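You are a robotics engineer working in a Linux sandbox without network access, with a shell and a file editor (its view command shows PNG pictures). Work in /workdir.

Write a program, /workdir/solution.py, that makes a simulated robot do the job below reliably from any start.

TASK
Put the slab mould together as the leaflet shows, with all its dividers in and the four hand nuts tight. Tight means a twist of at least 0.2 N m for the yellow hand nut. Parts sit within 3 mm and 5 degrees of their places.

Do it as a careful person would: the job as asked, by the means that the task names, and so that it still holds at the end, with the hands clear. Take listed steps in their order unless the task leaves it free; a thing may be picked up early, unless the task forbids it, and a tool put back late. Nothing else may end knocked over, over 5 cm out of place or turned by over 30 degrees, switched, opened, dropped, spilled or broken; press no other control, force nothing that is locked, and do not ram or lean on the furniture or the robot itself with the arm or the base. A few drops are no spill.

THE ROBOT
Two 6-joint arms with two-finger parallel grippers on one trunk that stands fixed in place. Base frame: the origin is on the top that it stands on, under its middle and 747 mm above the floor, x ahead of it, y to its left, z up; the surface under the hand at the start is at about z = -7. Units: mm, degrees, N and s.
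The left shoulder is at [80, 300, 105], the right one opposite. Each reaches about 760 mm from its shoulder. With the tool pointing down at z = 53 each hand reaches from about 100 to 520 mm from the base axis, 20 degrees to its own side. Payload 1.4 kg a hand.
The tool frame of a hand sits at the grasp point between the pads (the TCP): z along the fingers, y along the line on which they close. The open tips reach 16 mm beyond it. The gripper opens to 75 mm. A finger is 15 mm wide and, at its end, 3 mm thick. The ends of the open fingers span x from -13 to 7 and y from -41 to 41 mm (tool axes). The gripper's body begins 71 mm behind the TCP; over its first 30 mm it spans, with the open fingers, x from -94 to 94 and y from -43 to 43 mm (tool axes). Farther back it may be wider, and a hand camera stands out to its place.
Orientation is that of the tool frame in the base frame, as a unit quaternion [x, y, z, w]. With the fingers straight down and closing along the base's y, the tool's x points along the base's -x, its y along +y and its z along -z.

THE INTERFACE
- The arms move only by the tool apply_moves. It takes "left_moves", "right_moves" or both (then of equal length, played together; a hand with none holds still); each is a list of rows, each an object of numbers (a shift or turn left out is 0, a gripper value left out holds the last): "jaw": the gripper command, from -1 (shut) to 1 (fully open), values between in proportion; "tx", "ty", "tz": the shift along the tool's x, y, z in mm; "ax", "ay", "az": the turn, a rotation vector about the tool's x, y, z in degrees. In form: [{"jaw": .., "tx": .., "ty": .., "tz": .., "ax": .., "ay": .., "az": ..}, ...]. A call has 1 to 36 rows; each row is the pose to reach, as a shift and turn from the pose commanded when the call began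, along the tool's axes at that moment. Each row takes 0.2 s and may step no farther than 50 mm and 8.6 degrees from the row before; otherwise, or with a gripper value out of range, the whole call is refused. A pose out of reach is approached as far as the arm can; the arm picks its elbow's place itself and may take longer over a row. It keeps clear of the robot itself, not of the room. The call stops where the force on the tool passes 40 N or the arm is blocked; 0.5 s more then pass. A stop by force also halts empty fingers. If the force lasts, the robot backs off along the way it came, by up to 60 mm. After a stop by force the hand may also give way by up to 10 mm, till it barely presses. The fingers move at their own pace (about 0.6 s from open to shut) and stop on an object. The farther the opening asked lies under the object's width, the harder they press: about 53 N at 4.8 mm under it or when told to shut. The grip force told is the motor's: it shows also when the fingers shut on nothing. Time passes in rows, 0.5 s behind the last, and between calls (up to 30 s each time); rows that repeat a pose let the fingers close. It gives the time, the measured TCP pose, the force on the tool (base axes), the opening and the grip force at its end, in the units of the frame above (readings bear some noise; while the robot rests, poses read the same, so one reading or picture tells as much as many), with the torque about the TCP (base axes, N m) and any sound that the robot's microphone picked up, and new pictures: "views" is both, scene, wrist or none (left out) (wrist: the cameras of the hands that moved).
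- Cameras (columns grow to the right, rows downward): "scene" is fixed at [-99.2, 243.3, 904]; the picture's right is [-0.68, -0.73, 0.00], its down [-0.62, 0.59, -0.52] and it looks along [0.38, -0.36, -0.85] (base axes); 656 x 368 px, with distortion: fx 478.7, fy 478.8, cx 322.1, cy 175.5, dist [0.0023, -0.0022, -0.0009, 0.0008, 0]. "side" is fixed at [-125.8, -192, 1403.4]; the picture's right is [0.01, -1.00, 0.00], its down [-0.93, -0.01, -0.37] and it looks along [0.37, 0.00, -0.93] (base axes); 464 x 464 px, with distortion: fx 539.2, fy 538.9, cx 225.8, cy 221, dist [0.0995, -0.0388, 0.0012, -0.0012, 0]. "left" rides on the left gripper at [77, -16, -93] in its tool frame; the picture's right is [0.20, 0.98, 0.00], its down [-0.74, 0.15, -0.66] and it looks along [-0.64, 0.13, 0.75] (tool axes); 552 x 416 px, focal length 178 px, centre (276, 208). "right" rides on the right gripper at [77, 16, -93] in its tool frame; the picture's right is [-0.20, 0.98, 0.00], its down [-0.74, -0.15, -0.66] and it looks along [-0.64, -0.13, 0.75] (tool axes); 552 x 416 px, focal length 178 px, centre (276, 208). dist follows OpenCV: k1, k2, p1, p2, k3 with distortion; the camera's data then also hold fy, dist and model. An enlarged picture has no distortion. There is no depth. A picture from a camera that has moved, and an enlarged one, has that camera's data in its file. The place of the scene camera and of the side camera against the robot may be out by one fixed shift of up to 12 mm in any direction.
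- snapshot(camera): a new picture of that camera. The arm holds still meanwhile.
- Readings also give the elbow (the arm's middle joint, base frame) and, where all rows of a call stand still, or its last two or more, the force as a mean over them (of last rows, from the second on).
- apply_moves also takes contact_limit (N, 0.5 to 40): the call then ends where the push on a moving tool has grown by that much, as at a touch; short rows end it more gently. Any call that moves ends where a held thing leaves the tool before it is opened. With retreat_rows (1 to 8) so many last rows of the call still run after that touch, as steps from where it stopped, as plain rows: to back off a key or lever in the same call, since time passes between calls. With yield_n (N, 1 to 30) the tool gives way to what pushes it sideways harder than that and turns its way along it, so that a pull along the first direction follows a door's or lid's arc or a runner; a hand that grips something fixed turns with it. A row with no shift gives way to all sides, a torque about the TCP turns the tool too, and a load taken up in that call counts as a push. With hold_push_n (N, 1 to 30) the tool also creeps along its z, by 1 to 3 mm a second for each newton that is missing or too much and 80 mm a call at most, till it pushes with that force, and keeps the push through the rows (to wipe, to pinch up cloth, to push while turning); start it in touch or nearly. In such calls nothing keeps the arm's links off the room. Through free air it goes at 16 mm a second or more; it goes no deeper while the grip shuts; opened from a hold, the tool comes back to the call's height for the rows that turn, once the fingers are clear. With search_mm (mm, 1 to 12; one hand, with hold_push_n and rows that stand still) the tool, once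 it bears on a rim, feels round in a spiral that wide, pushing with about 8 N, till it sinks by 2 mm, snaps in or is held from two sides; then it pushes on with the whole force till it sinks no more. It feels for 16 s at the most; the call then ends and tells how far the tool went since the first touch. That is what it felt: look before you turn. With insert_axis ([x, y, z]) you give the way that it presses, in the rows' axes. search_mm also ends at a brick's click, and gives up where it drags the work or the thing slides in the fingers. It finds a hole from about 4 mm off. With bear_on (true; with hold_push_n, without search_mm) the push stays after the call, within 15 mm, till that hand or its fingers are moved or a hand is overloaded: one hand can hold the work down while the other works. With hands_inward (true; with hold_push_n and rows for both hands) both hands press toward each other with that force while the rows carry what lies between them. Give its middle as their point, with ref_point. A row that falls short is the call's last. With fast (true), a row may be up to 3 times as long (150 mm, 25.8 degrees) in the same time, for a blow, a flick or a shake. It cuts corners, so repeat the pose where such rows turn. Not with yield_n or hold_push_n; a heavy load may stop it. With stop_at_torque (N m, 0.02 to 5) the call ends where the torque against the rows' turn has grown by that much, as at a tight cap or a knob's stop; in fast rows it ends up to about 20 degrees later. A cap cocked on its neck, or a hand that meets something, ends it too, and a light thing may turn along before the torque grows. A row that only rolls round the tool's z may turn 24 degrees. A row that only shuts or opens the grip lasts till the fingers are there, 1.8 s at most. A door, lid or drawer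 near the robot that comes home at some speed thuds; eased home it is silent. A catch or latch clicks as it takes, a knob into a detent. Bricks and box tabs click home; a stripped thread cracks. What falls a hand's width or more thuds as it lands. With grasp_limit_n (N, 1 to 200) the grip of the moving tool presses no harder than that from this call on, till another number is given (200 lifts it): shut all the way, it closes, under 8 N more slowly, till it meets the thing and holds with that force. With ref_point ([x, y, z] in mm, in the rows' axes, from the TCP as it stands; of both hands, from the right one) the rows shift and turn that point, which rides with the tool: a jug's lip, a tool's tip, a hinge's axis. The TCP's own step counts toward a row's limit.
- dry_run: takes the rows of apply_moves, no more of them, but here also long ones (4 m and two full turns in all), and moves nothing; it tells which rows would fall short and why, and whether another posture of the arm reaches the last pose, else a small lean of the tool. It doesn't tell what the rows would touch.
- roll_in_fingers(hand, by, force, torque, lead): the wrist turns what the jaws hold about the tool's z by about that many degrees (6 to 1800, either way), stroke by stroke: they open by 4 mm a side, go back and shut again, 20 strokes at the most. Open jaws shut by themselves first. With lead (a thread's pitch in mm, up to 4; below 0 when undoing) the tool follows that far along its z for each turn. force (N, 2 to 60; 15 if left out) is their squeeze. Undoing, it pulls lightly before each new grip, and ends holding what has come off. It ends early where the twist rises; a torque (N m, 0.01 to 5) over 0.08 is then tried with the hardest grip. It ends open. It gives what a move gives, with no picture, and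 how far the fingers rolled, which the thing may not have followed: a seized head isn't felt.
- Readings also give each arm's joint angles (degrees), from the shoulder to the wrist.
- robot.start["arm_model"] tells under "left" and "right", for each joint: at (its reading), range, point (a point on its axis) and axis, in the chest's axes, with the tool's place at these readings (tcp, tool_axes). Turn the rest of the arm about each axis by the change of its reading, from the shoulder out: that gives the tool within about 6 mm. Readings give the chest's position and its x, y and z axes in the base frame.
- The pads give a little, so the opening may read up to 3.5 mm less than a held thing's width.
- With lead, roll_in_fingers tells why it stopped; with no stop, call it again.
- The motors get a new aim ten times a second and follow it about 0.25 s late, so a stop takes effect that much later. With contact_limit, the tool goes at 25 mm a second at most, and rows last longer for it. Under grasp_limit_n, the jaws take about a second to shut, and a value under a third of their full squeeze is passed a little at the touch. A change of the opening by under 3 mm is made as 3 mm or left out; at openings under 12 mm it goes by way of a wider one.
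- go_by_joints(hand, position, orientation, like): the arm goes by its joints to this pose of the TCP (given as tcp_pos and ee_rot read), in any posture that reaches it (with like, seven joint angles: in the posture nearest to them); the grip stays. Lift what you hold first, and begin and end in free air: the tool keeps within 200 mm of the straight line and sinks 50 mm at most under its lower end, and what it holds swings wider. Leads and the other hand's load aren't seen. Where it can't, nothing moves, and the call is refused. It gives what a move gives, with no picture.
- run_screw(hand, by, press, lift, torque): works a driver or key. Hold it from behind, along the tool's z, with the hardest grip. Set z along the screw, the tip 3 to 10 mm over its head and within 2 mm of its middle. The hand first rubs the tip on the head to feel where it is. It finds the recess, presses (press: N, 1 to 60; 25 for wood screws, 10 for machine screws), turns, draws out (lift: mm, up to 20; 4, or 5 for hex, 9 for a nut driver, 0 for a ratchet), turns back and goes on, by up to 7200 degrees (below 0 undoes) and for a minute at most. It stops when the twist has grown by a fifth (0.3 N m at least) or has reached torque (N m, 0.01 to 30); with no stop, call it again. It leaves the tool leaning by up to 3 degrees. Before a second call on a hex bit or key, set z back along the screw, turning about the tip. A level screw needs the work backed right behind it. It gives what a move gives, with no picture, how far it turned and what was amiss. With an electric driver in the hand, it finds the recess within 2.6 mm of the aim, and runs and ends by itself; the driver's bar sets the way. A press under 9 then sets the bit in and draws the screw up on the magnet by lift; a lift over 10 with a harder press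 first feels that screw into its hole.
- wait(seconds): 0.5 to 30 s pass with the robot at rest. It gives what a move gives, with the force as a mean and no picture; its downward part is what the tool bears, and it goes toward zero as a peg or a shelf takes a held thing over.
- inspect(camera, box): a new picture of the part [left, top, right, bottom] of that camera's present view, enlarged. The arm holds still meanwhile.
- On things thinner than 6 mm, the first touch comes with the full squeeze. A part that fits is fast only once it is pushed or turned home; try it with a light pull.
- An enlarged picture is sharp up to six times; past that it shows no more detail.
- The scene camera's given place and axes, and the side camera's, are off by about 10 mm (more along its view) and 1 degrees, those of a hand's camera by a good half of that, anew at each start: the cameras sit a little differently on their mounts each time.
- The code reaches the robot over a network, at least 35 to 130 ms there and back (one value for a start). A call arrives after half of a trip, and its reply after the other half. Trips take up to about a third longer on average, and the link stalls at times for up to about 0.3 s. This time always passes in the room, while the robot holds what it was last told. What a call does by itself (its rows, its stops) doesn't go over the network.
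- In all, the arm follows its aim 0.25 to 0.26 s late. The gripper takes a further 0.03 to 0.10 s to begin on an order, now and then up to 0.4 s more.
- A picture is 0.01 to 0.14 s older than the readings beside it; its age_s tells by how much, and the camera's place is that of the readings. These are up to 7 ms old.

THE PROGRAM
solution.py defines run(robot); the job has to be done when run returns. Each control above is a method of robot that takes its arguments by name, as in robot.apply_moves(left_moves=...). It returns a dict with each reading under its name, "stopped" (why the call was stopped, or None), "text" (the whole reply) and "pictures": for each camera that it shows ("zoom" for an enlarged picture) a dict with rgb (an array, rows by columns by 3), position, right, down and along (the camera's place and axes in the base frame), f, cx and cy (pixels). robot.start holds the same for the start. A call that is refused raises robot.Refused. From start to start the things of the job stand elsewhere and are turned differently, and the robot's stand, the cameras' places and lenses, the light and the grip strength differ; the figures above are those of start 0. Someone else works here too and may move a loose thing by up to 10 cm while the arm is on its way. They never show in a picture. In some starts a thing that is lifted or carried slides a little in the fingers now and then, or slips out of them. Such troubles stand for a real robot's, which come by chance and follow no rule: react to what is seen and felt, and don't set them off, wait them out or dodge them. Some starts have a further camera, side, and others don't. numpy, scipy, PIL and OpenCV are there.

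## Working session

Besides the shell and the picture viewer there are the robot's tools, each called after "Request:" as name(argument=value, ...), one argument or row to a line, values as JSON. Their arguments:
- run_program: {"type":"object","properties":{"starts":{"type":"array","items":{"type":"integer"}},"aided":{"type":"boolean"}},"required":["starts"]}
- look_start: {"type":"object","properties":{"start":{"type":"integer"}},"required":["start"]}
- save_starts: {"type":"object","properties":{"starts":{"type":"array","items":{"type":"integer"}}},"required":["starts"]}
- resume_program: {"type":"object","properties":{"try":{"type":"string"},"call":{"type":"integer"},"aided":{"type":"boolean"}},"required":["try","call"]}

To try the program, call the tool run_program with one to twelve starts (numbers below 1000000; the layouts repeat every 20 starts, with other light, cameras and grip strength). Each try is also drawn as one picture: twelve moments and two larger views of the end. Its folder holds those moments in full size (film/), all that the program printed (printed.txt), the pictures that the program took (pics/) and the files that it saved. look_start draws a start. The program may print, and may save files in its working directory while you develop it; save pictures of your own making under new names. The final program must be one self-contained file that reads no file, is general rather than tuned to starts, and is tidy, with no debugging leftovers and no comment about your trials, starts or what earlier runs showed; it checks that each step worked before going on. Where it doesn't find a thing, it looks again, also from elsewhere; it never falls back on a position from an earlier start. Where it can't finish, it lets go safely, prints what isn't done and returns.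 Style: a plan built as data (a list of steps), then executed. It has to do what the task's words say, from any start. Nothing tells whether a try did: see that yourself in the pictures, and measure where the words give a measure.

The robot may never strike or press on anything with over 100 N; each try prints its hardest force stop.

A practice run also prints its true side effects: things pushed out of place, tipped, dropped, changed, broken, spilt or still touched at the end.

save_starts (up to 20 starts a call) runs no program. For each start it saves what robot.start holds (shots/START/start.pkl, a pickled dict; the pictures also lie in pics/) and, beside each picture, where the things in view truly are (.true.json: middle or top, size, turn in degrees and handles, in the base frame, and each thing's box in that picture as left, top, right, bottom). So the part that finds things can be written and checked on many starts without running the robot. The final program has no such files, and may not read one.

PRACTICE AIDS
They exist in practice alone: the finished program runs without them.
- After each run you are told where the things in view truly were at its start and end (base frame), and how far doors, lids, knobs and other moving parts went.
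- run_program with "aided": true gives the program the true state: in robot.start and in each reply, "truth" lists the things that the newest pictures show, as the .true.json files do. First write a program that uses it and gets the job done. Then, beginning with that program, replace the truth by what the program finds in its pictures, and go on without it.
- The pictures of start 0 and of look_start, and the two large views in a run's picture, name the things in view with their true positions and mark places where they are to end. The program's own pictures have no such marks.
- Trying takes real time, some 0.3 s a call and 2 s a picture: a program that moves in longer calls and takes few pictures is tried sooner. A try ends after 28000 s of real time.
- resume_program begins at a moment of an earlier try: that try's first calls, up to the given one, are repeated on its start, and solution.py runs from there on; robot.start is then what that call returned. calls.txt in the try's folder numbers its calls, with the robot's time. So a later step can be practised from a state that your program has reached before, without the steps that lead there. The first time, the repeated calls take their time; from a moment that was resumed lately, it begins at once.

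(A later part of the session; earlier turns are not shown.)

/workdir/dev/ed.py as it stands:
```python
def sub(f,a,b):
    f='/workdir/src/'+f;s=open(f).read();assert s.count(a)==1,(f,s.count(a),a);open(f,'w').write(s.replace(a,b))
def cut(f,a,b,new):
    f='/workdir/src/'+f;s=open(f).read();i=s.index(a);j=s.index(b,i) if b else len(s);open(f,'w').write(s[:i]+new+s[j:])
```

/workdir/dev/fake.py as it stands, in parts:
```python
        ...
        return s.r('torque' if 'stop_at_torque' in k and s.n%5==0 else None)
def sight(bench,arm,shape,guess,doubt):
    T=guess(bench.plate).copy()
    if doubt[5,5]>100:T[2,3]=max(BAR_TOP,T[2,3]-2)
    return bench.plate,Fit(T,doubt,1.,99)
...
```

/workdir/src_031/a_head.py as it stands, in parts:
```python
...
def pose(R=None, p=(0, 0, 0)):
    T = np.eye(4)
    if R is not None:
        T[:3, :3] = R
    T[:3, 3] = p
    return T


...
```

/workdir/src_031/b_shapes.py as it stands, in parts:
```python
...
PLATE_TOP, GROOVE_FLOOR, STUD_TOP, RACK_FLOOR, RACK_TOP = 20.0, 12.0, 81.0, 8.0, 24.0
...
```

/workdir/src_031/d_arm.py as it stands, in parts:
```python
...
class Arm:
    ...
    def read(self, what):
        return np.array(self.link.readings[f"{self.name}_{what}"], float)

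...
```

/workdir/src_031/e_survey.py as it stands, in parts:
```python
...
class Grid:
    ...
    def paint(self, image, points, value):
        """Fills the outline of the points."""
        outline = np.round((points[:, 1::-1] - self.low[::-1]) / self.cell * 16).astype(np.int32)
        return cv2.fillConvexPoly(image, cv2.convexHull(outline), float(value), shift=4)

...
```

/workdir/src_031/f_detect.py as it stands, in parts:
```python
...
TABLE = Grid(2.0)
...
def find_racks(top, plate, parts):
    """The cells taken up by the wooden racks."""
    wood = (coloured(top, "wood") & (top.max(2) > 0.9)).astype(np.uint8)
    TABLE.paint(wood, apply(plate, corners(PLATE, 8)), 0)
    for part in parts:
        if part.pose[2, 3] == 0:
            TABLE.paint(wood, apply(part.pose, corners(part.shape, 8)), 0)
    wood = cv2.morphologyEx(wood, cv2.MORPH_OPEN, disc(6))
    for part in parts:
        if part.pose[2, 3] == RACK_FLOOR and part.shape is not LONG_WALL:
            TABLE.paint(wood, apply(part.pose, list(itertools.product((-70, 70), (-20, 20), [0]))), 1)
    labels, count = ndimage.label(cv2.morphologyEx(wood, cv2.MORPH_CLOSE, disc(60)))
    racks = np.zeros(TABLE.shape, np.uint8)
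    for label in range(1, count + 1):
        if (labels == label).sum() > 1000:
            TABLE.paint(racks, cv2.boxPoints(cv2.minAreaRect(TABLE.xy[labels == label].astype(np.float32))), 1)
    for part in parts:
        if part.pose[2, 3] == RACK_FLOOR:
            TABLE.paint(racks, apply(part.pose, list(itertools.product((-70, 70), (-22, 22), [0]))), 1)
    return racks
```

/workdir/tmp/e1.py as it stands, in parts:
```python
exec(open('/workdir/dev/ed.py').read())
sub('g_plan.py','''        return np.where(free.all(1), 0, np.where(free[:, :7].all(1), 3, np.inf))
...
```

View /workdir/tmp/a.png

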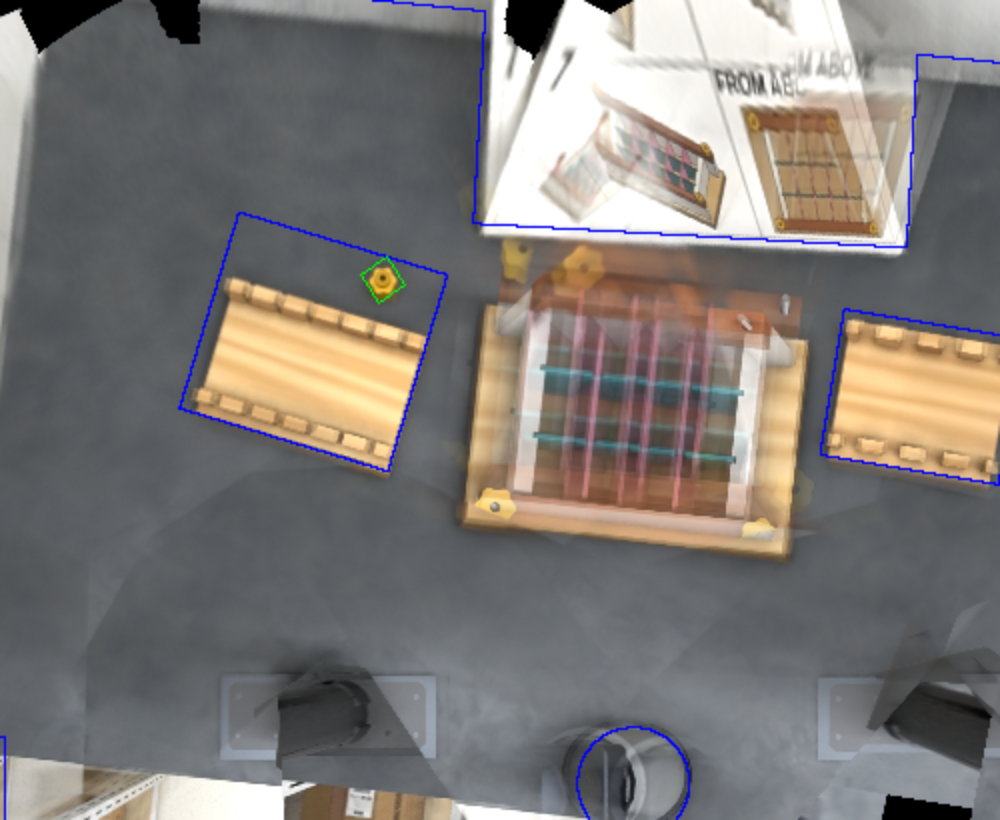

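```bash
cd /workdir && cat > tmp/e.py <<'EOF'
exec(open('/workdir/dev/ed.py').read())
sub('f_detect.py','''        if part.pose[2, 3] == 0:
            TABLE.paint(wood''','''        if part.pose[2, 3] != RACK_FLOOR:
            TABLE.paint(wood''')
EOF
python3 tmp/e.py; python3 dev/build.py dev/m2.py; sed -i 's/def sight(bench,arm,shape,guess,doubt):/def sight(bench,arm,shape,guess,doubt,fitter=0):/' dev/fake.py; timeout 500 python3 dev/fake.py runs/026_start100/state_19*.gz | tail -3; rm -rf src_032; cp -r src src_032; df -h /workdir | tail -1; du -sh runs
```

```text
2762 lines
end take the hands away 78
/dev/vda        252G   20G   62G  25% /
19G	runs
```

Request:
run_program(
  starts=[112,113,114,115,116,117,118,119,120,121,122,123],
)

```text
start 112: the program ran to its end; ended at 2305 s after 1998 calls; force stops 0; side effects: none; picture: runs/032_start112/film.png
truly, at the start (base frame, mm): long mould wall middle [419.0, -469.0, 30.0], turned 10.0 degrees; short mould wall middle [405.0, -386.0, 30.0], turned 10.0 degrees; long mould wall middle [412.0, -428.0, 30.0], turned 10.0 degrees; short mould wall middle [512.0, -253.0, 22.0], turned -101.0 degrees; long divider middle [333.0, 261.0, 25.0], turned 4.0 degrees; long divider middle [335.0, 230.0, 25.0], turned 4.0 degrees; short divider middle [337.0, 198.0, 25.0], turned 4.0 degrees; short divider middle [340.0, 166.0, 25.0], turned 4.0 degrees; short divider middle [342.0, 134.0, 25.0], turned 4.0 degrees; short divider middle [345.0, 102.0, 25.0], turned 4.0 degrees; clamp bar middle [443.0, -537.0, 4.0], turned 4.0 degrees; clamp bar middle [328.0, -625.0, 4.0], turned -163.0 degrees; yellow hand nut middle [325.0, 362.0, 4.0], turned -167.0 degrees; yellow hand nut middle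 [510.0, 335.0, 4.0], turned 49.0 degrees; yellow hand nut middle [533.0, 177.0, 4.0], turned -81.0 degrees; yellow hand nut middle [101.0, 139.0, 4.0], turned 177.0 degrees
truly, at the end (base frame, mm): long mould wall middle [430.0, -124.0, 34.0], turned 98.0 degrees; short mould wall middle [360.0, -250.0, 34.0], turned 8.0 degrees; long mould wall middle [258.0, -147.0, 34.0], turned -82.0 degrees; short mould wall middle [329.0, -21.0, 34.0], turned -172.0 degrees; long divider middle [318.0, -139.0, 37.0], turned -82.0 degrees; long divider middle [371.0, -132.0, 37.0], turned -82.0 degrees; short divider middle [342.0, -114.0, 37.0], turned -172.0 degrees; short divider middle [335.0, -70.0, 37.0], turned 8.0 degrees; short divider middle [353.0, -201.0, 37.0], turned -172.0 degrees; short divider middle [347.0, -157.0, 37.0], turned 8.0 degrees; clamp bar middle [431.0, -124.0, 64.0], turned 98.0 degrees; clamp bar middle [260.0, -147.0, 64.0], turned -82.0 degrees; yellow hand nut middle [240.0, -10.0, 76.0], turned 89.0 degrees; yellow hand nut middle [412.0, 14.0, 76.0], turned 0.0 degrees; yellow hand nut middle [449.0, -262.0, 76.0], turned -26.0 degrees; yellow hand nut middle [278.0, -285.0, 76.0], turned 103.0 degrees
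The slab mould is together and its four hand nuts are tight.
real s 4511 cpu 128 calls 1998

start 113: the program ran to its end; ended at 2925 s after 2699 calls; force stops 0; side effects: none; picture: runs/032_start113/film.png
truly, at the start (base frame, mm): long mould wall middle [316.0, -427.0, 23.0], turned 3.0 degrees; short mould wall middle [311.0, -343.0, 23.0], turned 3.0 degrees; long mould wall middle [314.0, -385.0, 23.0], turned 3.0 degrees; short mould wall middle [309.0, -301.0, 23.0], turned 3.0 degrees; long divider middle [351.0, 279.0, 19.0], turned -3.0 degrees; long divider middle [349.0, 247.0, 19.0], turned -3.0 degrees; short divider middle [347.0, 215.0, 19.0], turned -3.0 degrees; short divider middle [346.0, 183.0, 19.0], turned -3.0 degrees; short divider middle [344.0, 151.0, 19.0], turned -3.0 degrees; short divider middle [343.0, 119.0, 19.0], turned -3.0 degrees; clamp bar middle [334.0, -535.0, -3.0], turned -1.0 degrees; clamp bar middle [351.0, -607.0, -3.0], turned -10.0 degrees; yellow hand nut middle [545.0, 302.0, -3.0], turned -26.0 degrees; yellow hand nut middle [492.0, 317.0, -3.0], turned 6.0 degrees; yellow hand nut middle [574.0, 158.0, -3.0], turned 89.0 degrees; yellow hand nut middle [153.0, 123.0, -3.0], turned 66.0 degrees
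truly, at the end (base frame, mm): long mould wall middle [170.0, -92.0, 27.0], turned -91.0 degrees; short mould wall middle [255.0, -209.0, 27.0], turned -1.0 degrees; long mould wall middle [343.0, -95.0, 27.0], turned 89.0 degrees; short mould wall middle [258.0, 23.0, 27.0], turned 179.0 degrees; long divider middle [230.0, -93.0, 31.0], turned -91.0 degrees; long divider middle [283.0, -94.0, 31.0], turned -91.0 degrees; short divider middle [257.0, -27.0, 31.0], turned -1.0 degrees; short divider middle [256.0, -115.0, 31.0], turned -1.0 degrees; short divider middle [257.0, -71.0, 31.0], turned -1.0 degrees; short divider middle [255.0, -159.0, 31.0], turned 179.0 degrees; clamp bar middle [170.0, -93.0, 57.0], turned 89.0 degrees; clamp bar middle [343.0, -95.0, 57.0], turned 89.0 degrees; yellow hand nut middle [346.0, 44.0, 69.0], turned 106.0 degrees; yellow hand nut middle [173.0, 47.0, 69.0], turned -38.0 degrees; yellow hand nut middle [168.0, -231.0, 69.0], turned -8.0 degrees; yellow hand nut middle [341.0, -234.0, 69.0], turned 99.0 degrees
put in long wall 2: the right hand lost what it held
put in long divider 1: the long divider does not go into its seat
The slab mould is together and its four hand nuts are tight.
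real s 6007 cpu 195 calls 2699

start 114: the program ran to its end; ended at 2053 s after 1897 calls; force stops 0; side effects: none; picture: runs/032_start114/film.png
truly, at the start (base frame, mm): long mould wall middle [382.0, -276.0, 24.0], turned 15.0 degrees; short mould wall middle [361.0, -194.0, 24.0], turned 15.0 degrees; long mould wall middle [432.0, -219.0, 24.0], turned -165.0 degrees; short mould wall middle [350.0, -154.0, 24.0], turned 15.0 degrees; long divider middle [321.0, 445.0, 20.0], turned 7.0 degrees; long divider middle [325.0, 413.0, 20.0], turned 7.0 degrees; short divider middle [328.0, 381.0, 20.0], turned 7.0 degrees; short divider middle [332.0, 350.0, 20.0], turned 7.0 degrees; short divider middle [336.0, 318.0, 20.0], turned 7.0 degrees; short divider middle [339.0, 286.0, 20.0], turned 7.0 degrees; clamp bar middle [462.0, -438.0, -2.0], turned 179.0 degrees; clamp bar middle [462.0, -353.0, -2.0], turned -3.0 degrees; yellow hand nut middle [328.0, 531.0, -1.0], turned 177.0 degrees; yellow hand nut middle [164.0, 345.0, -1.0], turned -91.0 degrees; yellow hand nut middle [125.0, 492.0, -1.0], turned 13.0 degrees; yellow hand nut middle [502.0, 368.0, -1.0], turned -167.0 degrees
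truly, at the end (base frame, mm): long mould wall middle [392.0, 75.0, 28.0], turned 95.0 degrees; short mould wall middle [316.0, -48.0, 28.0], turned 5.0 degrees; long mould wall middle [219.0, 59.0, 28.0], turned -85.0 degrees; short mould wall middle [295.0, 182.0, 28.0], turned -175.0 degrees; long divider middle [279.0, 65.0, 32.0], turned -85.0 degrees; long divider middle [333.0, 70.0, 32.0], turned -85.0 degrees; short divider middle [312.0, 1.0, 32.0], turned 5.0 degrees; short divider middle [300.0, 133.0, 32.0], turned 5.0 degrees; short divider middle [308.0, 45.0, 32.0], turned 5.0 degrees; short divider middle [304.0, 89.0, 32.0], turned 5.0 degrees; clamp bar middle [391.0, 76.0, 58.0], turned -85.0 degrees; clamp bar middle [220.0, 60.0, 58.0], turned 95.0 degrees; yellow hand nut middle [231.0, -79.0, 70.0], turned 135.0 degrees; yellow hand nut middle [207.0, 198.0, 70.0], turned -111.0 degrees; yellow hand nut middle [379.0, 213.0, 70.0], turned -48.0 degrees; yellow hand nut middle [404.0, -64.0, 70.0], turned -179.0 degrees
The slab mould is together and its four hand nuts are tight.
real s 4542 cpu 120 calls 1897

start 115: the program ran to its end; ended at 2120 s after 1906 calls; force stops 0; side effects: none; picture: runs/032_start115/film.png
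truly, at the start (base frame, mm): long mould wall middle [397.0, -588.0, 20.0], turned 162.0 degrees; short mould wall middle [356.0, -273.0, 28.0], turned 6.0 degrees; long mould wall middle [360.0, -314.0, 28.0], turned 6.0 degrees; short mould wall middle [482.0, -53.0, 20.0], turned 82.0 degrees; long divider middle [345.0, 361.0, 24.0], turned 33.0 degrees; long divider middle [363.0, 334.0, 24.0], turned 33.0 degrees; short divider middle [381.0, 308.0, 24.0], turned 33.0 degrees; short divider middle [398.0, 281.0, 24.0], turned 33.0 degrees; short divider middle [416.0, 254.0, 24.0], turned 33.0 degrees; short divider middle [433.0, 228.0, 24.0], turned 33.0 degrees; clamp bar middle [430.0, -415.0, 2.0], turned -2.0 degrees; clamp bar middle [377.0, -476.0, 2.0], turned 1.0 degrees; yellow hand nut middle [317.0, 454.0, 3.0], turned 4.0 degrees; yellow hand nut middle [463.0, 503.0, 3.0], turned 129.0 degrees; yellow hand nut middle [153.0, 225.0, 3.0], turned 175.0 degrees; yellow hand nut middle [258.0, 476.0, 3.0], turned -174.0 degrees
truly, at the end (base frame, mm): long mould wall middle [252.0, -14.0, 32.0], turned -90.0 degrees; short mould wall middle [338.0, -129.0, 32.0], turned 0.0 degrees; long mould wall middle [425.0, -12.0, 32.0], turned 90.0 degrees; short mould wall middle [338.0, 102.0, 32.0], turned -180.0 degrees; long divider middle [311.0, -13.0, 36.0], turned -90.0 degrees; long divider middle [365.0, -13.0, 36.0], turned -90.0 degrees; short divider middle [338.0, 9.0, 36.0], turned 0.0 degrees; short divider middle [338.0, 53.0, 36.0], turned 0.0 degrees; short divider middle [338.0, -35.0, 36.0], turned 1.0 degrees; short divider middle [338.0, -79.0, 36.0], turned 0.0 degrees; clamp bar middle [425.0, -12.0, 62.0], turned 90.0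 degrees; clamp bar middle [253.0, -13.0, 62.0], turned 90.0 degrees; yellow hand nut middle [251.0, 126.0, 75.0], turned -23.0 degrees; yellow hand nut middle [253.0, -152.0, 75.0], turned -9.0 degrees; yellow hand nut middle [426.0, -152.0, 75.0], turned 37.0 degrees; yellow hand nut middle [424.0, 126.0, 75.0], turned 127.0 degrees
The slab mould is together and its four hand nuts are tight.
real s 4579 cpu 129 calls 1906

start 116: the program ran to its end; ended at 2301 s after 1931 calls; force stops 0; side effects: none; picture: runs/032_start116/film.png
truly, at the start (base frame, mm): long mould wall middle [315.0, -290.0, 30.0], turned -8.0 degrees; short mould wall middle [327.0, -207.0, 30.0], turned -8.0 degrees; long mould wall middle [321.0, -249.0, 30.0], turned -8.0 degrees; short mould wall middle [332.0, -165.0, 30.0], turned -8.0 degrees; long divider middle [352.0, 441.0, 26.0], turned -1.0 degrees; long divider middle [352.0, 409.0, 26.0], turned -1.0 degrees; short divider middle [351.0, 377.0, 26.0], turned -1.0 degrees; short divider middle [351.0, 345.0, 26.0], turned -1.0 degrees; short divider middle [351.0, 313.0, 26.0], turned -1.0 degrees; short divider middle [351.0, 281.0, 26.0], turned -1.0 degrees; clamp bar middle [330.0, -460.0, 4.0], turned -15.0 degrees; clamp bar middle [409.0, -347.0, 4.0], turned -180.0 degrees; yellow hand nut middle [560.0, 331.0, 5.0], turned 56.0 degrees; yellow hand nut middle [529.0, 518.0, 5.0], turned -13.0 degrees; yellow hand nut middle [182.0, 478.0, 5.0], turned -28.0 degrees; yellow hand nut middle [209.0, 385.0, 5.0], turned 93.0 degrees
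truly, at the end (base frame, mm): long mould wall middle [192.0, 71.0, 34.0], turned -90.0 degrees; short mould wall middle [281.0, -44.0, 34.0], turned 0.0 degrees; long mould wall middle [366.0, 72.0, 34.0], turned 90.0 degrees; short mould wall middle [280.0, 187.0, 34.0], turned -180.0 degrees; long divider middle [307.0, 72.0, 38.0], turned -90.0 degrees; long divider middle [253.0, 72.0, 38.0], turned -90.0 degrees; short divider middle [280.0, 138.0, 38.0], turned 0.0 degrees; short divider middle [280.0, 93.0, 38.0], turned 0.0 degrees; short divider middle [281.0, 5.0, 38.0], turned 0.0 degrees; short divider middle [280.0, 50.0, 38.0], turned 0.0 degrees; clamp bar middle [366.0, 71.0, 64.0], turned 90.0 degrees; clamp bar middle [194.0, 71.0, 64.0], turned -90.0 degrees; yellow hand nut middle [367.0, -67.0, 77.0], turned 52.0 degrees; yellow hand nut middle [194.0, -68.0, 77.0], turned -95.0 degrees; yellow hand nut middle [192.0, 210.0, 77.0], turned -146.0 degrees; yellow hand nut middle [365.0, 211.0, 77.0], turned -158.0 degrees
The slab mould is together and its four hand nuts are tight.
real s 4691 cpu 129 calls 1931

start 117: the program ran to its end; ended at 2269 s after 1960 calls; force stops 0; side effects: none; picture: runs/032_start117/film.png
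truly, at the start (base frame, mm): long mould wall middle [457.0, -432.0, 23.0], turned 7.0 degrees; short mould wall middle [447.0, -349.0, 23.0], turned 7.0 degrees; long mould wall middle [452.0, -391.0, 23.0], turned 7.0 degrees; short mould wall middle [442.0, -307.0, 23.0], turned 7.0 degrees; long divider middle [344.0, 255.0, 18.0], turned -4.0 degrees; long divider middle [342.0, 223.0, 18.0], turned -4.0 degrees; short divider middle [340.0, 191.0, 18.0], turned -4.0 degrees; short divider middle [338.0, 159.0, 18.0], turned -4.0 degrees; short divider middle [336.0, 127.0, 18.0], turned -4.0 degrees; short divider middle [334.0, 95.0, 18.0], turned -4.0 degrees; clamp bar middle [401.0, -513.0, -3.0], turned 11.0 degrees; clamp bar middle [417.0, -662.0, -3.0], turned 179.0 degrees; yellow hand nut middle [361.0, 467.0, -3.0], turned 90.0 degrees; yellow hand nut middle [538.0, 221.0, -3.0], turned 82.0 degrees; yellow hand nut middle [342.0, 379.0, -3.0], turned -23.0 degrees; yellow hand nut middle [149.0, 204.0, -3.0], turned -157.0 degrees
truly, at the end (base frame, mm): long mould wall middle [417.0, -106.0, 27.0], turned 97.0 degrees; short mould wall middle [315.0, -3.0, 27.0], turned -173.0 degrees; long mould wall middle [245.0, -128.0, 27.0], turned -83.0 degrees; short mould wall middle [346.0, -232.0, 27.0], turned 7.0 degrees; long divider middle [304.0, -120.0, 30.0], turned -82.0 degrees; long divider middle [358.0, -113.0, 30.0], turned -82.0 degrees; short divider middle [328.0, -95.0, 30.0], turned -173.0 degrees; short divider middle [322.0, -52.0, 30.0], turned 7.0 degrees; short divider middle [339.0, -183.0, 30.0], turned -173.0 degrees; short divider middle [333.0, -139.0, 30.0], turned 7.0 degrees; clamp bar middle [246.0, -128.0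, 56.0], turned 97.0 degrees; clamp bar middle [416.0, -105.0, 56.0], turned -83.0 degrees; yellow hand nut middle [227.0, 10.0, 69.0], turned 17.0 degrees; yellow hand nut middle [263.0, -266.0, 69.0], turned -93.0 degrees; yellow hand nut middle [399.0, 32.0, 69.0], turned -74.0 degrees; yellow hand nut middle [435.0, -244.0, 69.0], turned 151.0 degrees
The slab mould is together and its four hand nuts are tight.
real s 4756 cpu 137 calls 1960

start 118: the program ran to its end; ended at 2134 s after 1883 calls; force stops 0; side effects: none; picture: runs/032_start118/film.png
truly, at the start (base frame, mm): long mould wall middle [359.0, -90.0, 27.0], turned -2.0 degrees; short mould wall middle [425.0, 63.0, 19.0], turned 176.0 degrees; long mould wall middle [361.0, -48.0, 27.0], turned -2.0 degrees; short mould wall middle [364.0, 36.0, 27.0], turned -2.0 degrees; long divider middle [390.0, 669.0, 23.0], turned -14.0 degrees; long divider middle [382.0, 638.0, 23.0], turned -14.0 degrees; short divider middle [374.0, 607.0, 23.0], turned -14.0 degrees; short divider middle [367.0, 576.0, 23.0], turned -14.0 degrees; short divider middle [359.0, 545.0, 23.0], turned -14.0 degrees; short divider middle [351.0, 514.0, 23.0], turned -14.0 degrees; clamp bar middle [367.0, -145.0, 1.0], turned -2.0 degrees; clamp bar middle [419.0, -287.0, 1.0], turned -163.0 degrees; yellow hand nut middle [115.0, 582.0, 2.0], turned -60.0 degrees; yellow hand nut middle [488.0, 434.0, 2.0], turned 11.0 degrees; yellow hand nut middle [432.0, 770.0, 2.0], turned -159.0 degrees; yellow hand nut middle [519.0, 496.0, 2.0], turned -17.0 degrees
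truly, at the end (base frame, mm): long mould wall middle [243.0, 259.0, 31.0], turned -92.0 degrees; short mould wall middle [334.0, 371.0, 31.0], turned 178.0 degrees; long mould wall middle [416.0, 252.0, 31.0], turned 88.0 degrees; short mould wall middle [325.0, 140.0, 31.0], turned -2.0 degrees; long divider middle [357.0, 254.0, 35.0], turned -92.0 degrees; long divider middle [303.0, 256.0, 35.0], turned -92.0 degrees; short divider middle [327.0, 189.0, 35.0], turned -2.0 degrees; short divider middle [333.0, 322.0, 35.0], turned -2.0 degrees; short divider middle [328.0, 233.0, 35.0], turned -2.0 degrees; short divider middle [331.0, 277.0, 35.0], turned -2.0 degrees; clamp bar middle [416.0, 251.0, 61.0], turned -92.0 degrees; clamp bar middle [243.0, 259.0, 61.0], turned -92.0 degrees; yellow hand nut middle [248.0, 398.0, 74.0], turned -12.0 degrees; yellow hand nut middle [421.0, 391.0, 74.0], turned 176.0 degrees; yellow hand nut middle [410.0, 113.0, 74.0], turned -57.0 degrees; yellow hand nut middle [237.0, 120.0, 74.0], turned -87.0 degrees
The slab mould is together and its four hand nuts are tight.
real s 4688 cpu 128 calls 1883

start 119: the program ran to its end; ended at 2166 s after 1926 calls; force stops 0; side effects: none; picture: runs/032_start119/film.png
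truly, at the start (base frame, mm): long mould wall middle [295.0, -318.0, 27.0], turned -6.0 degrees; short mould wall middle [483.0, -31.0, 19.0], turned -75.0 degrees; long mould wall middle [299.0, -276.0, 27.0], turned -6.0 degrees; short mould wall middle [309.0, -192.0, 27.0], turned -6.0 degrees; long divider middle [386.0, 412.0, 22.0], turned -9.0 degrees; long divider middle [381.0, 381.0, 22.0], turned -9.0 degrees; short divider middle [376.0, 349.0, 22.0], turned -9.0 degrees; short divider middle [370.0, 318.0, 22.0], turned -9.0 degrees; short divider middle [365.0, 286.0, 22.0], turned -9.0 degrees; short divider middle [360.0, 255.0, 22.0], turned -9.0 degrees; clamp bar middle [328.0, -375.0, 1.0], turned -1.0 degrees; clamp bar middle [397.0, -514.0, 1.0], turned 166.0 degrees; yellow hand nut middle [561.0, 357.0, 1.0], turned 46.0 degrees; yellow hand nut middle [190.0, 189.0, 1.0], turned 173.0 degrees; yellow hand nut middle [341.0, 499.0, 1.0], turned -74.0 degrees; yellow hand nut middle [508.0, 270.0, 1.0], turned -92.0 degrees
truly, at the end (base frame, mm): long mould wall middle [243.0, 22.0, 31.0], turned -92.0 degrees; short mould wall middle [333.0, 134.0, 31.0], turned 178.0 degrees; long mould wall middle [416.0, 15.0, 31.0], turned 88.0 degrees; short mould wall middle [324.0, -97.0, 31.0], turned -2.0 degrees; long divider middle [356.0, 17.0, 34.0], turned -92.0 degrees; long divider middle [302.0, 19.0, 34.0], turned -92.0 degrees; short divider middle [330.0, 40.0, 34.0], turned -2.0 degrees; short divider middle [328.0, -4.0, 34.0], turned -2.0 degrees; short divider middle [327.0, -48.0, 34.0], turned -3.0 degrees; short divider middle [331.0, 84.0, 34.0], turned -3.0 degrees; clamp bar middle [242.0, 22.0, 61.0], turned 88.0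 degrees; clamp bar middle [415.0, 15.0, 61.0], turned -92.0 degrees; yellow hand nut middle [237.0, -117.0, 73.0], turned -28.0 degrees; yellow hand nut middle [410.0, -124.0, 73.0], turned 169.0 degrees; yellow hand nut middle [249.0, 161.0, 73.0], turned -68.0 degrees; yellow hand nut middle [422.0, 154.0, 73.0], turned -115.0 degrees
The slab mould is together and its four hand nuts are tight.
real s 4530 cpu 128 calls 1926

start 120: the program ran to its end; ended at 2270 s after 1968 calls; force stops 0; side effects: none; picture: runs/032_start120/film.png
truly, at the start (base frame, mm): long mould wall middle [295.0, -516.0, 28.0], turned -8.0 degrees; short mould wall middle [307.0, -432.0, 28.0], turned -8.0 degrees; long mould wall middle [301.0, -474.0, 28.0], turned -8.0 degrees; short mould wall middle [462.0, -169.0, 20.0], turned -88.0 degrees; long divider middle [352.0, 179.0, 24.0], turned -1.0 degrees; long divider middle [352.0, 147.0, 24.0], turned -1.0 degrees; short divider middle [352.0, 115.0, 24.0], turned -1.0 degrees; short divider middle [351.0, 83.0, 24.0], turned -1.0 degrees; short divider middle [351.0, 51.0, 24.0], turned -1.0 degrees; short divider middle [351.0, 19.0, 24.0], turned -1.0 degrees; clamp bar middle [344.0, -581.0, 2.0], turned -3.0 degrees; clamp bar middle [309.0, -671.0, 2.0], turned 168.0 degrees; yellow hand nut middle [656.0, 122.0, 2.0], turned 48.0 degrees; yellow hand nut middle [534.0, 135.0, 2.0], turned -132.0 degrees; yellow hand nut middle [102.0, 86.0, 2.0], turned 29.0 degrees; yellow hand nut middle [166.0, 179.0, 2.0], turned -8.0 degrees
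truly, at the end (base frame, mm): long mould wall middle [204.0, -177.0, 32.0], turned -91.0 degrees; short mould wall middle [288.0, -294.0, 32.0], turned -1.0 degrees; long mould wall middle [377.0, -179.0, 32.0], turned 89.0 degrees; short mould wall middle [292.0, -63.0, 32.0], turned 179.0 degrees; long divider middle [263.0, -178.0, 36.0], turned -91.0 degrees; long divider middle [317.0, -179.0, 36.0], turned -91.0 degrees; short divider middle [292.0, -113.0, 36.0], turned -1.0 degrees; short divider middle [290.0, -156.0, 36.0], turned -1.0 degrees; short divider middle [290.0, -200.0, 36.0], turned -1.0 degrees; short divider middle [289.0, -244.0, 36.0], turned -1.0 degrees; clamp bar middle [204.0, -176.0, 62.0], turned 89.0 degrees; clamp bar middle [378.0, -180.0, 62.0], turned -91.0 degrees; yellow hand nut middle [380.0, -41.0, 74.0], turned -14.0 degrees; yellow hand nut middle [207.0, -38.0, 74.0], turned -99.0 degrees; yellow hand nut middle [202.0, -316.0, 74.0], turned 66.0 degrees; yellow hand nut middle [375.0, -319.0, 74.0], turned -98.0 degrees
The slab mould is together and its four hand nuts are tight.
real s 4934 cpu 133 calls 1968

start 121: the program ran to its end; ended at 2247 s after 1864 calls; force stops 0; side effects: none; picture: runs/032_start121/film.png
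truly, at the start (base frame, mm): long mould wall middle [305.0, -269.0, 31.0], turned 0.0 degrees; short mould wall middle [467.0, 105.0, 23.0], turned 90.0 degrees; long mould wall middle [305.0, -227.0, 31.0], turned 0.0 degrees; short mould wall middle [306.0, -143.0, 31.0], turned 0.0 degrees; long divider middle [352.0, 454.0, 27.0], turned 13.0 degrees; long divider middle [360.0, 423.0, 27.0], turned 13.0 degrees; short divider middle [367.0, 392.0, 27.0], turned 13.0 degrees; short divider middle [374.0, 360.0, 27.0], turned 13.0 degrees; short divider middle [381.0, 329.0, 27.0], turned 13.0 degrees; short divider middle [388.0, 298.0, 27.0], turned 13.0 degrees; clamp bar middle [295.0, -342.0, 5.0], turned -4.0 degrees; clamp bar middle [379.0, -419.0, 5.0], turned -174.0 degrees; yellow hand nut middle [581.0, 492.0, 6.0], turned 19.0 degrees; yellow hand nut middle [554.0, 403.0, 6.0], turned -152.0 degrees; yellow hand nut middle [393.0, 604.0, 6.0], turned 134.0 degrees; yellow hand nut middle [354.0, 556.0, 6.0], turned -3.0 degrees
truly, at the end (base frame, mm): long mould wall middle [217.0, 73.0, 35.0], turned -91.0 degrees; short mould wall middle [305.0, 188.0, 35.0], turned 179.0 degrees; long mould wall middle [390.0, 71.0, 35.0], turned 90.0 degrees; short mould wall middle [303.0, -43.0, 35.0], turned -1.0 degrees; long divider middle [277.0, 73.0, 39.0], turned -91.0 degrees; long divider middle [331.0, 72.0, 39.0], turned -91.0 degrees; short divider middle [303.0, 6.0, 39.0], turned -1.0 degrees; short divider middle [303.0, 50.0, 39.0], turned -1.0 degrees; short divider middle [304.0, 138.0, 39.0], turned -1.0 degrees; short divider middle [303.0, 94.0, 39.0], turned -1.0 degrees; clamp bar middle [217.0, 73.0, 65.0], turned 89.0 degrees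; clamp bar middle [391.0, 71.0, 65.0], turned -91.0 degrees; yellow hand nut middle [389.0, -67.0, 78.0], turned -68.0 degrees; yellow hand nut middle [391.0, 211.0, 78.0], turned -112.0 degrees; yellow hand nut middle [218.0, 212.0, 78.0], turned 51.0 degrees; yellow hand nut middle [216.0, -66.0, 78.0], turned -53.0 degrees
The slab mould is together and its four hand nuts are tight.
real s 4554 cpu 127 calls 1864

start 122: the program ran to its end; ended at 2122 s after 1869 calls; force stops 0; side effects: none; picture: runs/032_start122/film.png
truly, at the start (base frame, mm): long mould wall middle [332.0, -410.0, 32.0], turned 2.0 degrees; short mould wall middle [329.0, -326.0, 32.0], turned 2.0 degrees; long mould wall middle [331.0, -368.0, 32.0], turned 2.0 degrees; short mould wall middle [327.0, -284.0, 32.0], turned 2.0 degrees; long divider middle [311.0, 335.0, 27.0], turned 36.0 degrees; long divider middle [330.0, 309.0, 27.0], turned 36.0 degrees; short divider middle [348.0, 283.0, 27.0], turned 36.0 degrees; short divider middle [367.0, 257.0, 27.0], turned 36.0 degrees; short divider middle [386.0, 231.0, 27.0], turned 36.0 degrees; short divider middle [404.0, 205.0, 27.0], turned 36.0 degrees; clamp bar middle [373.0, -621.0, 6.0], turned 175.0 degrees; clamp bar middle [385.0, -496.0, 6.0], turned -4.0 degrees; yellow hand nut middle [643.0, 308.0, 6.0], turned 31.0 degrees; yellow hand nut middle [571.0, 209.0, 6.0], turned -161.0 degrees; yellow hand nut middle [508.0, 339.0, 6.0], turned -26.0 degrees; yellow hand nut middle [159.0, 466.0, 6.0], turned 87.0 degrees
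truly, at the end (base frame, mm): long mould wall middle [383.0, -66.0, 36.0], turned 89.0 degrees; short mould wall middle [293.0, -180.0, 36.0], turned -1.0 degrees; long mould wall middle [209.0, -63.0, 36.0], turned -91.0 degrees; short mould wall middle [298.0, 52.0, 36.0], turned 179.0 degrees; long divider middle [269.0, -64.0, 39.0], turned -91.0 degrees; long divider middle [322.0, -65.0, 39.0], turned -91.0 degrees; short divider middle [295.0, -130.0, 39.0], turned 179.0 degrees; short divider middle [295.0, -42.0, 39.0], turned -1.0 degrees; short divider middle [295.0, -87.0, 39.0], turned -1.0 degrees; short divider middle [297.0, 2.0, 39.0], turned -1.0 degrees; clamp bar middle [210.0, -61.0, 66.0], turned -91.0 degrees; clamp bar middle [383.0, -66.0, 66.0], turned 89.0 degrees; yellow hand nut middle [380.0, -205.0, 78.0], turned -82.0 degrees; yellow hand nut middle [207.0, -201.0, 78.0], turned 113.0 degrees; yellow hand nut middle [385.0, 73.0, 78.0], turned 49.0 degrees; yellow hand nut middle [212.0, 77.0, 78.0], turned 80.0 degrees
The slab mould is together and its four hand nuts are tight.
real s 4514 cpu 141 calls 1869

start 123: the program ran to its end; ended at 2672 s after 2161 calls; force stops 0; side effects: none; picture: runs/032_start123/film.png
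truly, at the start (base frame, mm): long mould wall middle [338.0, -291.0, 23.0], turned 2.0 degrees; short mould wall middle [457.0, -342.0, 15.0], turned 173.0 degrees; long mould wall middle [336.0, -249.0, 23.0], turned 2.0 degrees; short mould wall middle [333.0, -165.0, 23.0], turned 2.0 degrees; long divider middle [311.0, 451.0, 19.0], turned 5.0 degrees; long divider middle [313.0, 420.0, 19.0], turned 5.0 degrees; short divider middle [316.0, 388.0, 19.0], turned 5.0 degrees; short divider middle [319.0, 356.0, 19.0], turned 5.0 degrees; short divider middle [322.0, 324.0, 19.0], turned 5.0 degrees; short divider middle [324.0, 292.0, 19.0], turned 5.0 degrees; clamp bar middle [390.0, -503.0, -3.0], turned 165.0 degrees; clamp bar middle [367.0, -401.0, -3.0], turned -1.0 degrees; yellow hand nut middle [401.0, 519.0, -3.0], turned -130.0 degrees; yellow hand nut middle [158.0, 514.0, -3.0], turned -147.0 degrees; yellow hand nut middle [611.0, 316.0, -3.0], turned 92.0 degrees; yellow hand nut middle [465.0, 517.0, -3.0], turned 111.0 degrees
truly, at the end (base frame, mm): long mould wall middle [382.0, 47.0, 27.0], turned 90.0 degrees; short mould wall middle [295.0, 163.0, 27.0], turned -180.0 degrees; long mould wall middle [208.0, 47.0, 27.0], turned 90.0 degrees; short mould wall middle [297.0, -68.0, 27.0], turned 0.0 degrees; long divider middle [269.0, 47.0, 31.0], turned -90.0 degrees; long divider middle [323.0, 47.0, 31.0], turned -90.0 degrees; short divider middle [296.0, 25.0, 31.0], turned 0.0 degrees; short divider middle [296.0, 69.0, 31.0], turned 0.0 degrees; short divider middle [296.0, -19.0, 31.0], turned 0.0 degrees; short divider middle [295.0, 113.0, 31.0], turned 0.0 degrees; clamp bar middle [382.0, 47.0, 57.0], turned -90.0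 degrees; clamp bar middle [209.0, 47.0, 57.0], turned 90.0 degrees; yellow hand nut middle [208.0, 186.0, 69.0], turned -144.0 degrees; yellow hand nut middle [381.0, 186.0, 69.0], turned -112.0 degrees; yellow hand nut middle [382.0, -92.0, 69.0], turned 114.0 degrees; yellow hand nut middle [209.0, -92.0, 69.0], turned 126.0 degrees
put in long wall 1: the right hand lost what it held
put in long wall 2: the right hand lost what it held
put in long wall 2: the right hand lost what it held
The slab mould is together and its four hand nuts are tight.
real s 4735 cpu 217 calls 2161
```

```bash
cd /workdir && grep "!\|hop\|offered\|taken\|heard" runs/032_start123/notes.txt | grep -v "in seat\|mould at" | head -28 | cut -c1-190; echo; grep "!\|hop\|offered\|taken\|heard" runs/032_start113/notes.txt | grep -v "in seat\|mould at" | head -22 | cut -c1-190
```

```text
191 hop long wall right [  0.     0.    43.02   0.   -22.     0.  ] 0 [354.87  57.52  12.  ]
202 ! TROUBLE 275.6 the right hand lost what it held
290 ! twice long wall 0.96 0.96 [-0.19 -0.17  0.    0.    0.   -0.01]
290 ! twice long wall 0.93 0.94 [-0.09 -0.04  0.    0.    0.    0.04]
290 hop long wall right [-44.     0.    42.65   0.   -15.     0.  ] 0 [356.2   57.12  12.  ]
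360 hop long wall right [  0.     0.    42.65   0.   -15.     0.  ] None [239.65  99.75  20.  ]
369 ! TROUBLE 480.6 the right hand lost what it held
457 ! twice long wall 0.93 0.93 [-0.06 -0.03  0.    0.    0.    0.03]
457 hop long wall right [ 0.  0. 41.  0. -0.  0.] None [ 140. -410.    0.]
473 hop long wall right [  0.     0.    41.92  10.99  -0.   179.66] 1 [182.47  60.22  12.  ]
483 ! TROUBLE 649.9 the right hand lost what it held
577 ! fallen long wall 0.95 [ 113.94 -401.49    9.75] [-0.01 -1.    0.01]
577 hop long wall pass right [ 0.   0.  17.5  0.  -0.   0. ] [-44.     0.    43.11   0.   -30.     0.  ] [ 24.07  -3.82 121.33 -10.15  44.99  60.01] [ 52.62 -11.16 101.73  37.64 108.67  29.5
593 offered sup 0.70 n 231 sd [0.42 0.21 0.3  0.26 0.11 0.05] [ 1.96  5.86 -0.   -0.46  0.25 -0.84]
598 offered sup 0.69 n 209 sd [0.32 0.75 0.23 0.88 0.08 0.04] [ 1.26  1.3  -0.04 -0.26 -0.17  0.24]
603 taken 14.6 47.5 [ 0.7 -0.3  0.7]
667 hop short wall right [ 0.    0.   41.92  0.   -7.    0.  ] 1 [268.04 -56.64  12.  ]
734 hop short wall right [  0.     0.    42.89  57.11  -0.   170.7 ] 0 [270.6  174.86  12.  ]
803 hop long divider left [ 0.    0.   37.92  0.   -7.    0.  ] 0 [241.44  59.57  20.  ]
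872 hop long divider left [ 0.    0.   37.92  0.   -7.    0.  ] 1 [296.45  58.64  20.  ]
941 hop short divider left [-2.    0.   38.92  0.   -7.    0.  ] 0 [270.3   81.19  20.  ]
1010 hop short divider left [ -2.     0.    39.65   0.   -15.     0.  ] 2 [270.84 125.47  20.  ]
1077 hop short divider left [ -2.     0.    39.65   0.   -15.     0.  ] 1 [269.38  37.63  20.  ]
1143 hop short divider left [ -2.     0.    39.65   0.   -15.     0.  ] 3 [269.27  -6.57  20.  ]
1212 hop clamp bar right [  0.     0.    18.42  10.99  -0.   179.66] 0 [183.7   60.58  60.  ]
1278 hop clamp bar right [ 35.    -0.    19.15  23.49  -0.   178.46] 1 [355.6   58.08  60.  ]
1343 hop hand nut left [ -1.02   1.77  18.42  -3.67  -6.35 -59.92] 1 [356.74 197.35  72.  ]
1386 ! turned 210 6.33 [0.53 0.26 5.59] 0.02

191 hop long wall right [ 0.    0.   41.92  0.   -7.    0.  ] 0 [ 338.5  -104.76   12.  ]
261 hop long wall right [44.  0. 41.  0. -0.  0.] None [ 252.3 -100.7   20. ]
278 hop long wall right [  0.     0.    41.92  10.99  -0.   179.66] 1 [165.91 -96.32  12.  ]
288 ! TROUBLE 368.5 the right hand lost what it held
376 ! fallen long wall 0.96 [253.29 -99.44  20.  ] [0. 0. 1.]
376 hop long wall left [  0.     0.    42.65   0.   -15.     0.  ] 1 [166.34 -96.19  12.  ]
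446 hop short wall right [ 0.    0.   41.92  0.   -7.    0.  ] 1 [ 247.91 -216.16   12.  ]
514 hop short wall right [ 0.  0. 41.  0. -0.  0.] 0 [258.42  14.66  12.  ]
583 hop long divider left [  0.     0.    37.92  10.99  -0.   179.66] 0 [225.5  -99.27  20.  ]
905 ! TROUBLE 913.9 the long divider does not go into its seat
1004 ! twice long divider 0.81 0.8 [ 0.03  0.02  0.    0.    0.   -0.08]
1004 ! twice long divider 0.79 0.8 [ 0.09 -0.25  0.    0.    0.   -0.04]
1004 hop long divider left [  0.     0.    39.02  34.35  -0.   176.69] 1 [ 279.71 -101.94   20.  ]
1192 hop long divider left [  0.     0.    37.92  10.99  -0.   179.66] 0 [226.92 -99.51  20.  ]
1259 hop short divider left [  2.    -0.    39.65  23.49  -0.   178.46] 2 [256.84 -35.    20.  ]
1327 hop short divider left [  2.    -0.    39.65  23.49  -0.   178.46] 0 [254.69 -78.44  20.  ]
1395 hop short divider left [  2.    -0.    39.65  23.49  -0.   178.46] 1 [ 252.56 -122.51   20.  ]
1461 hop short divider right [50.  0. 38.  0. -0.  0.] 3 [ 250.44 -166.49   20.  ]
1530 hop clamp bar right [  0.     0.    18.42  10.99  -0.   179.66] 0 [165.91 -96.7   60.  ]
1596 hop clamp bar right [  0.     0.    18.42  10.99  -0.   179.66] 1 [ 338.87 -105.2    60.  ]
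1663 hop hand nut left [-2.04  0.   18.42  0.   -7.    0.  ] 0 [172.49  42.37  72.  ]
1706 ! turned 210 6.23 [-0.51  0.15  5.38] 0.08
```

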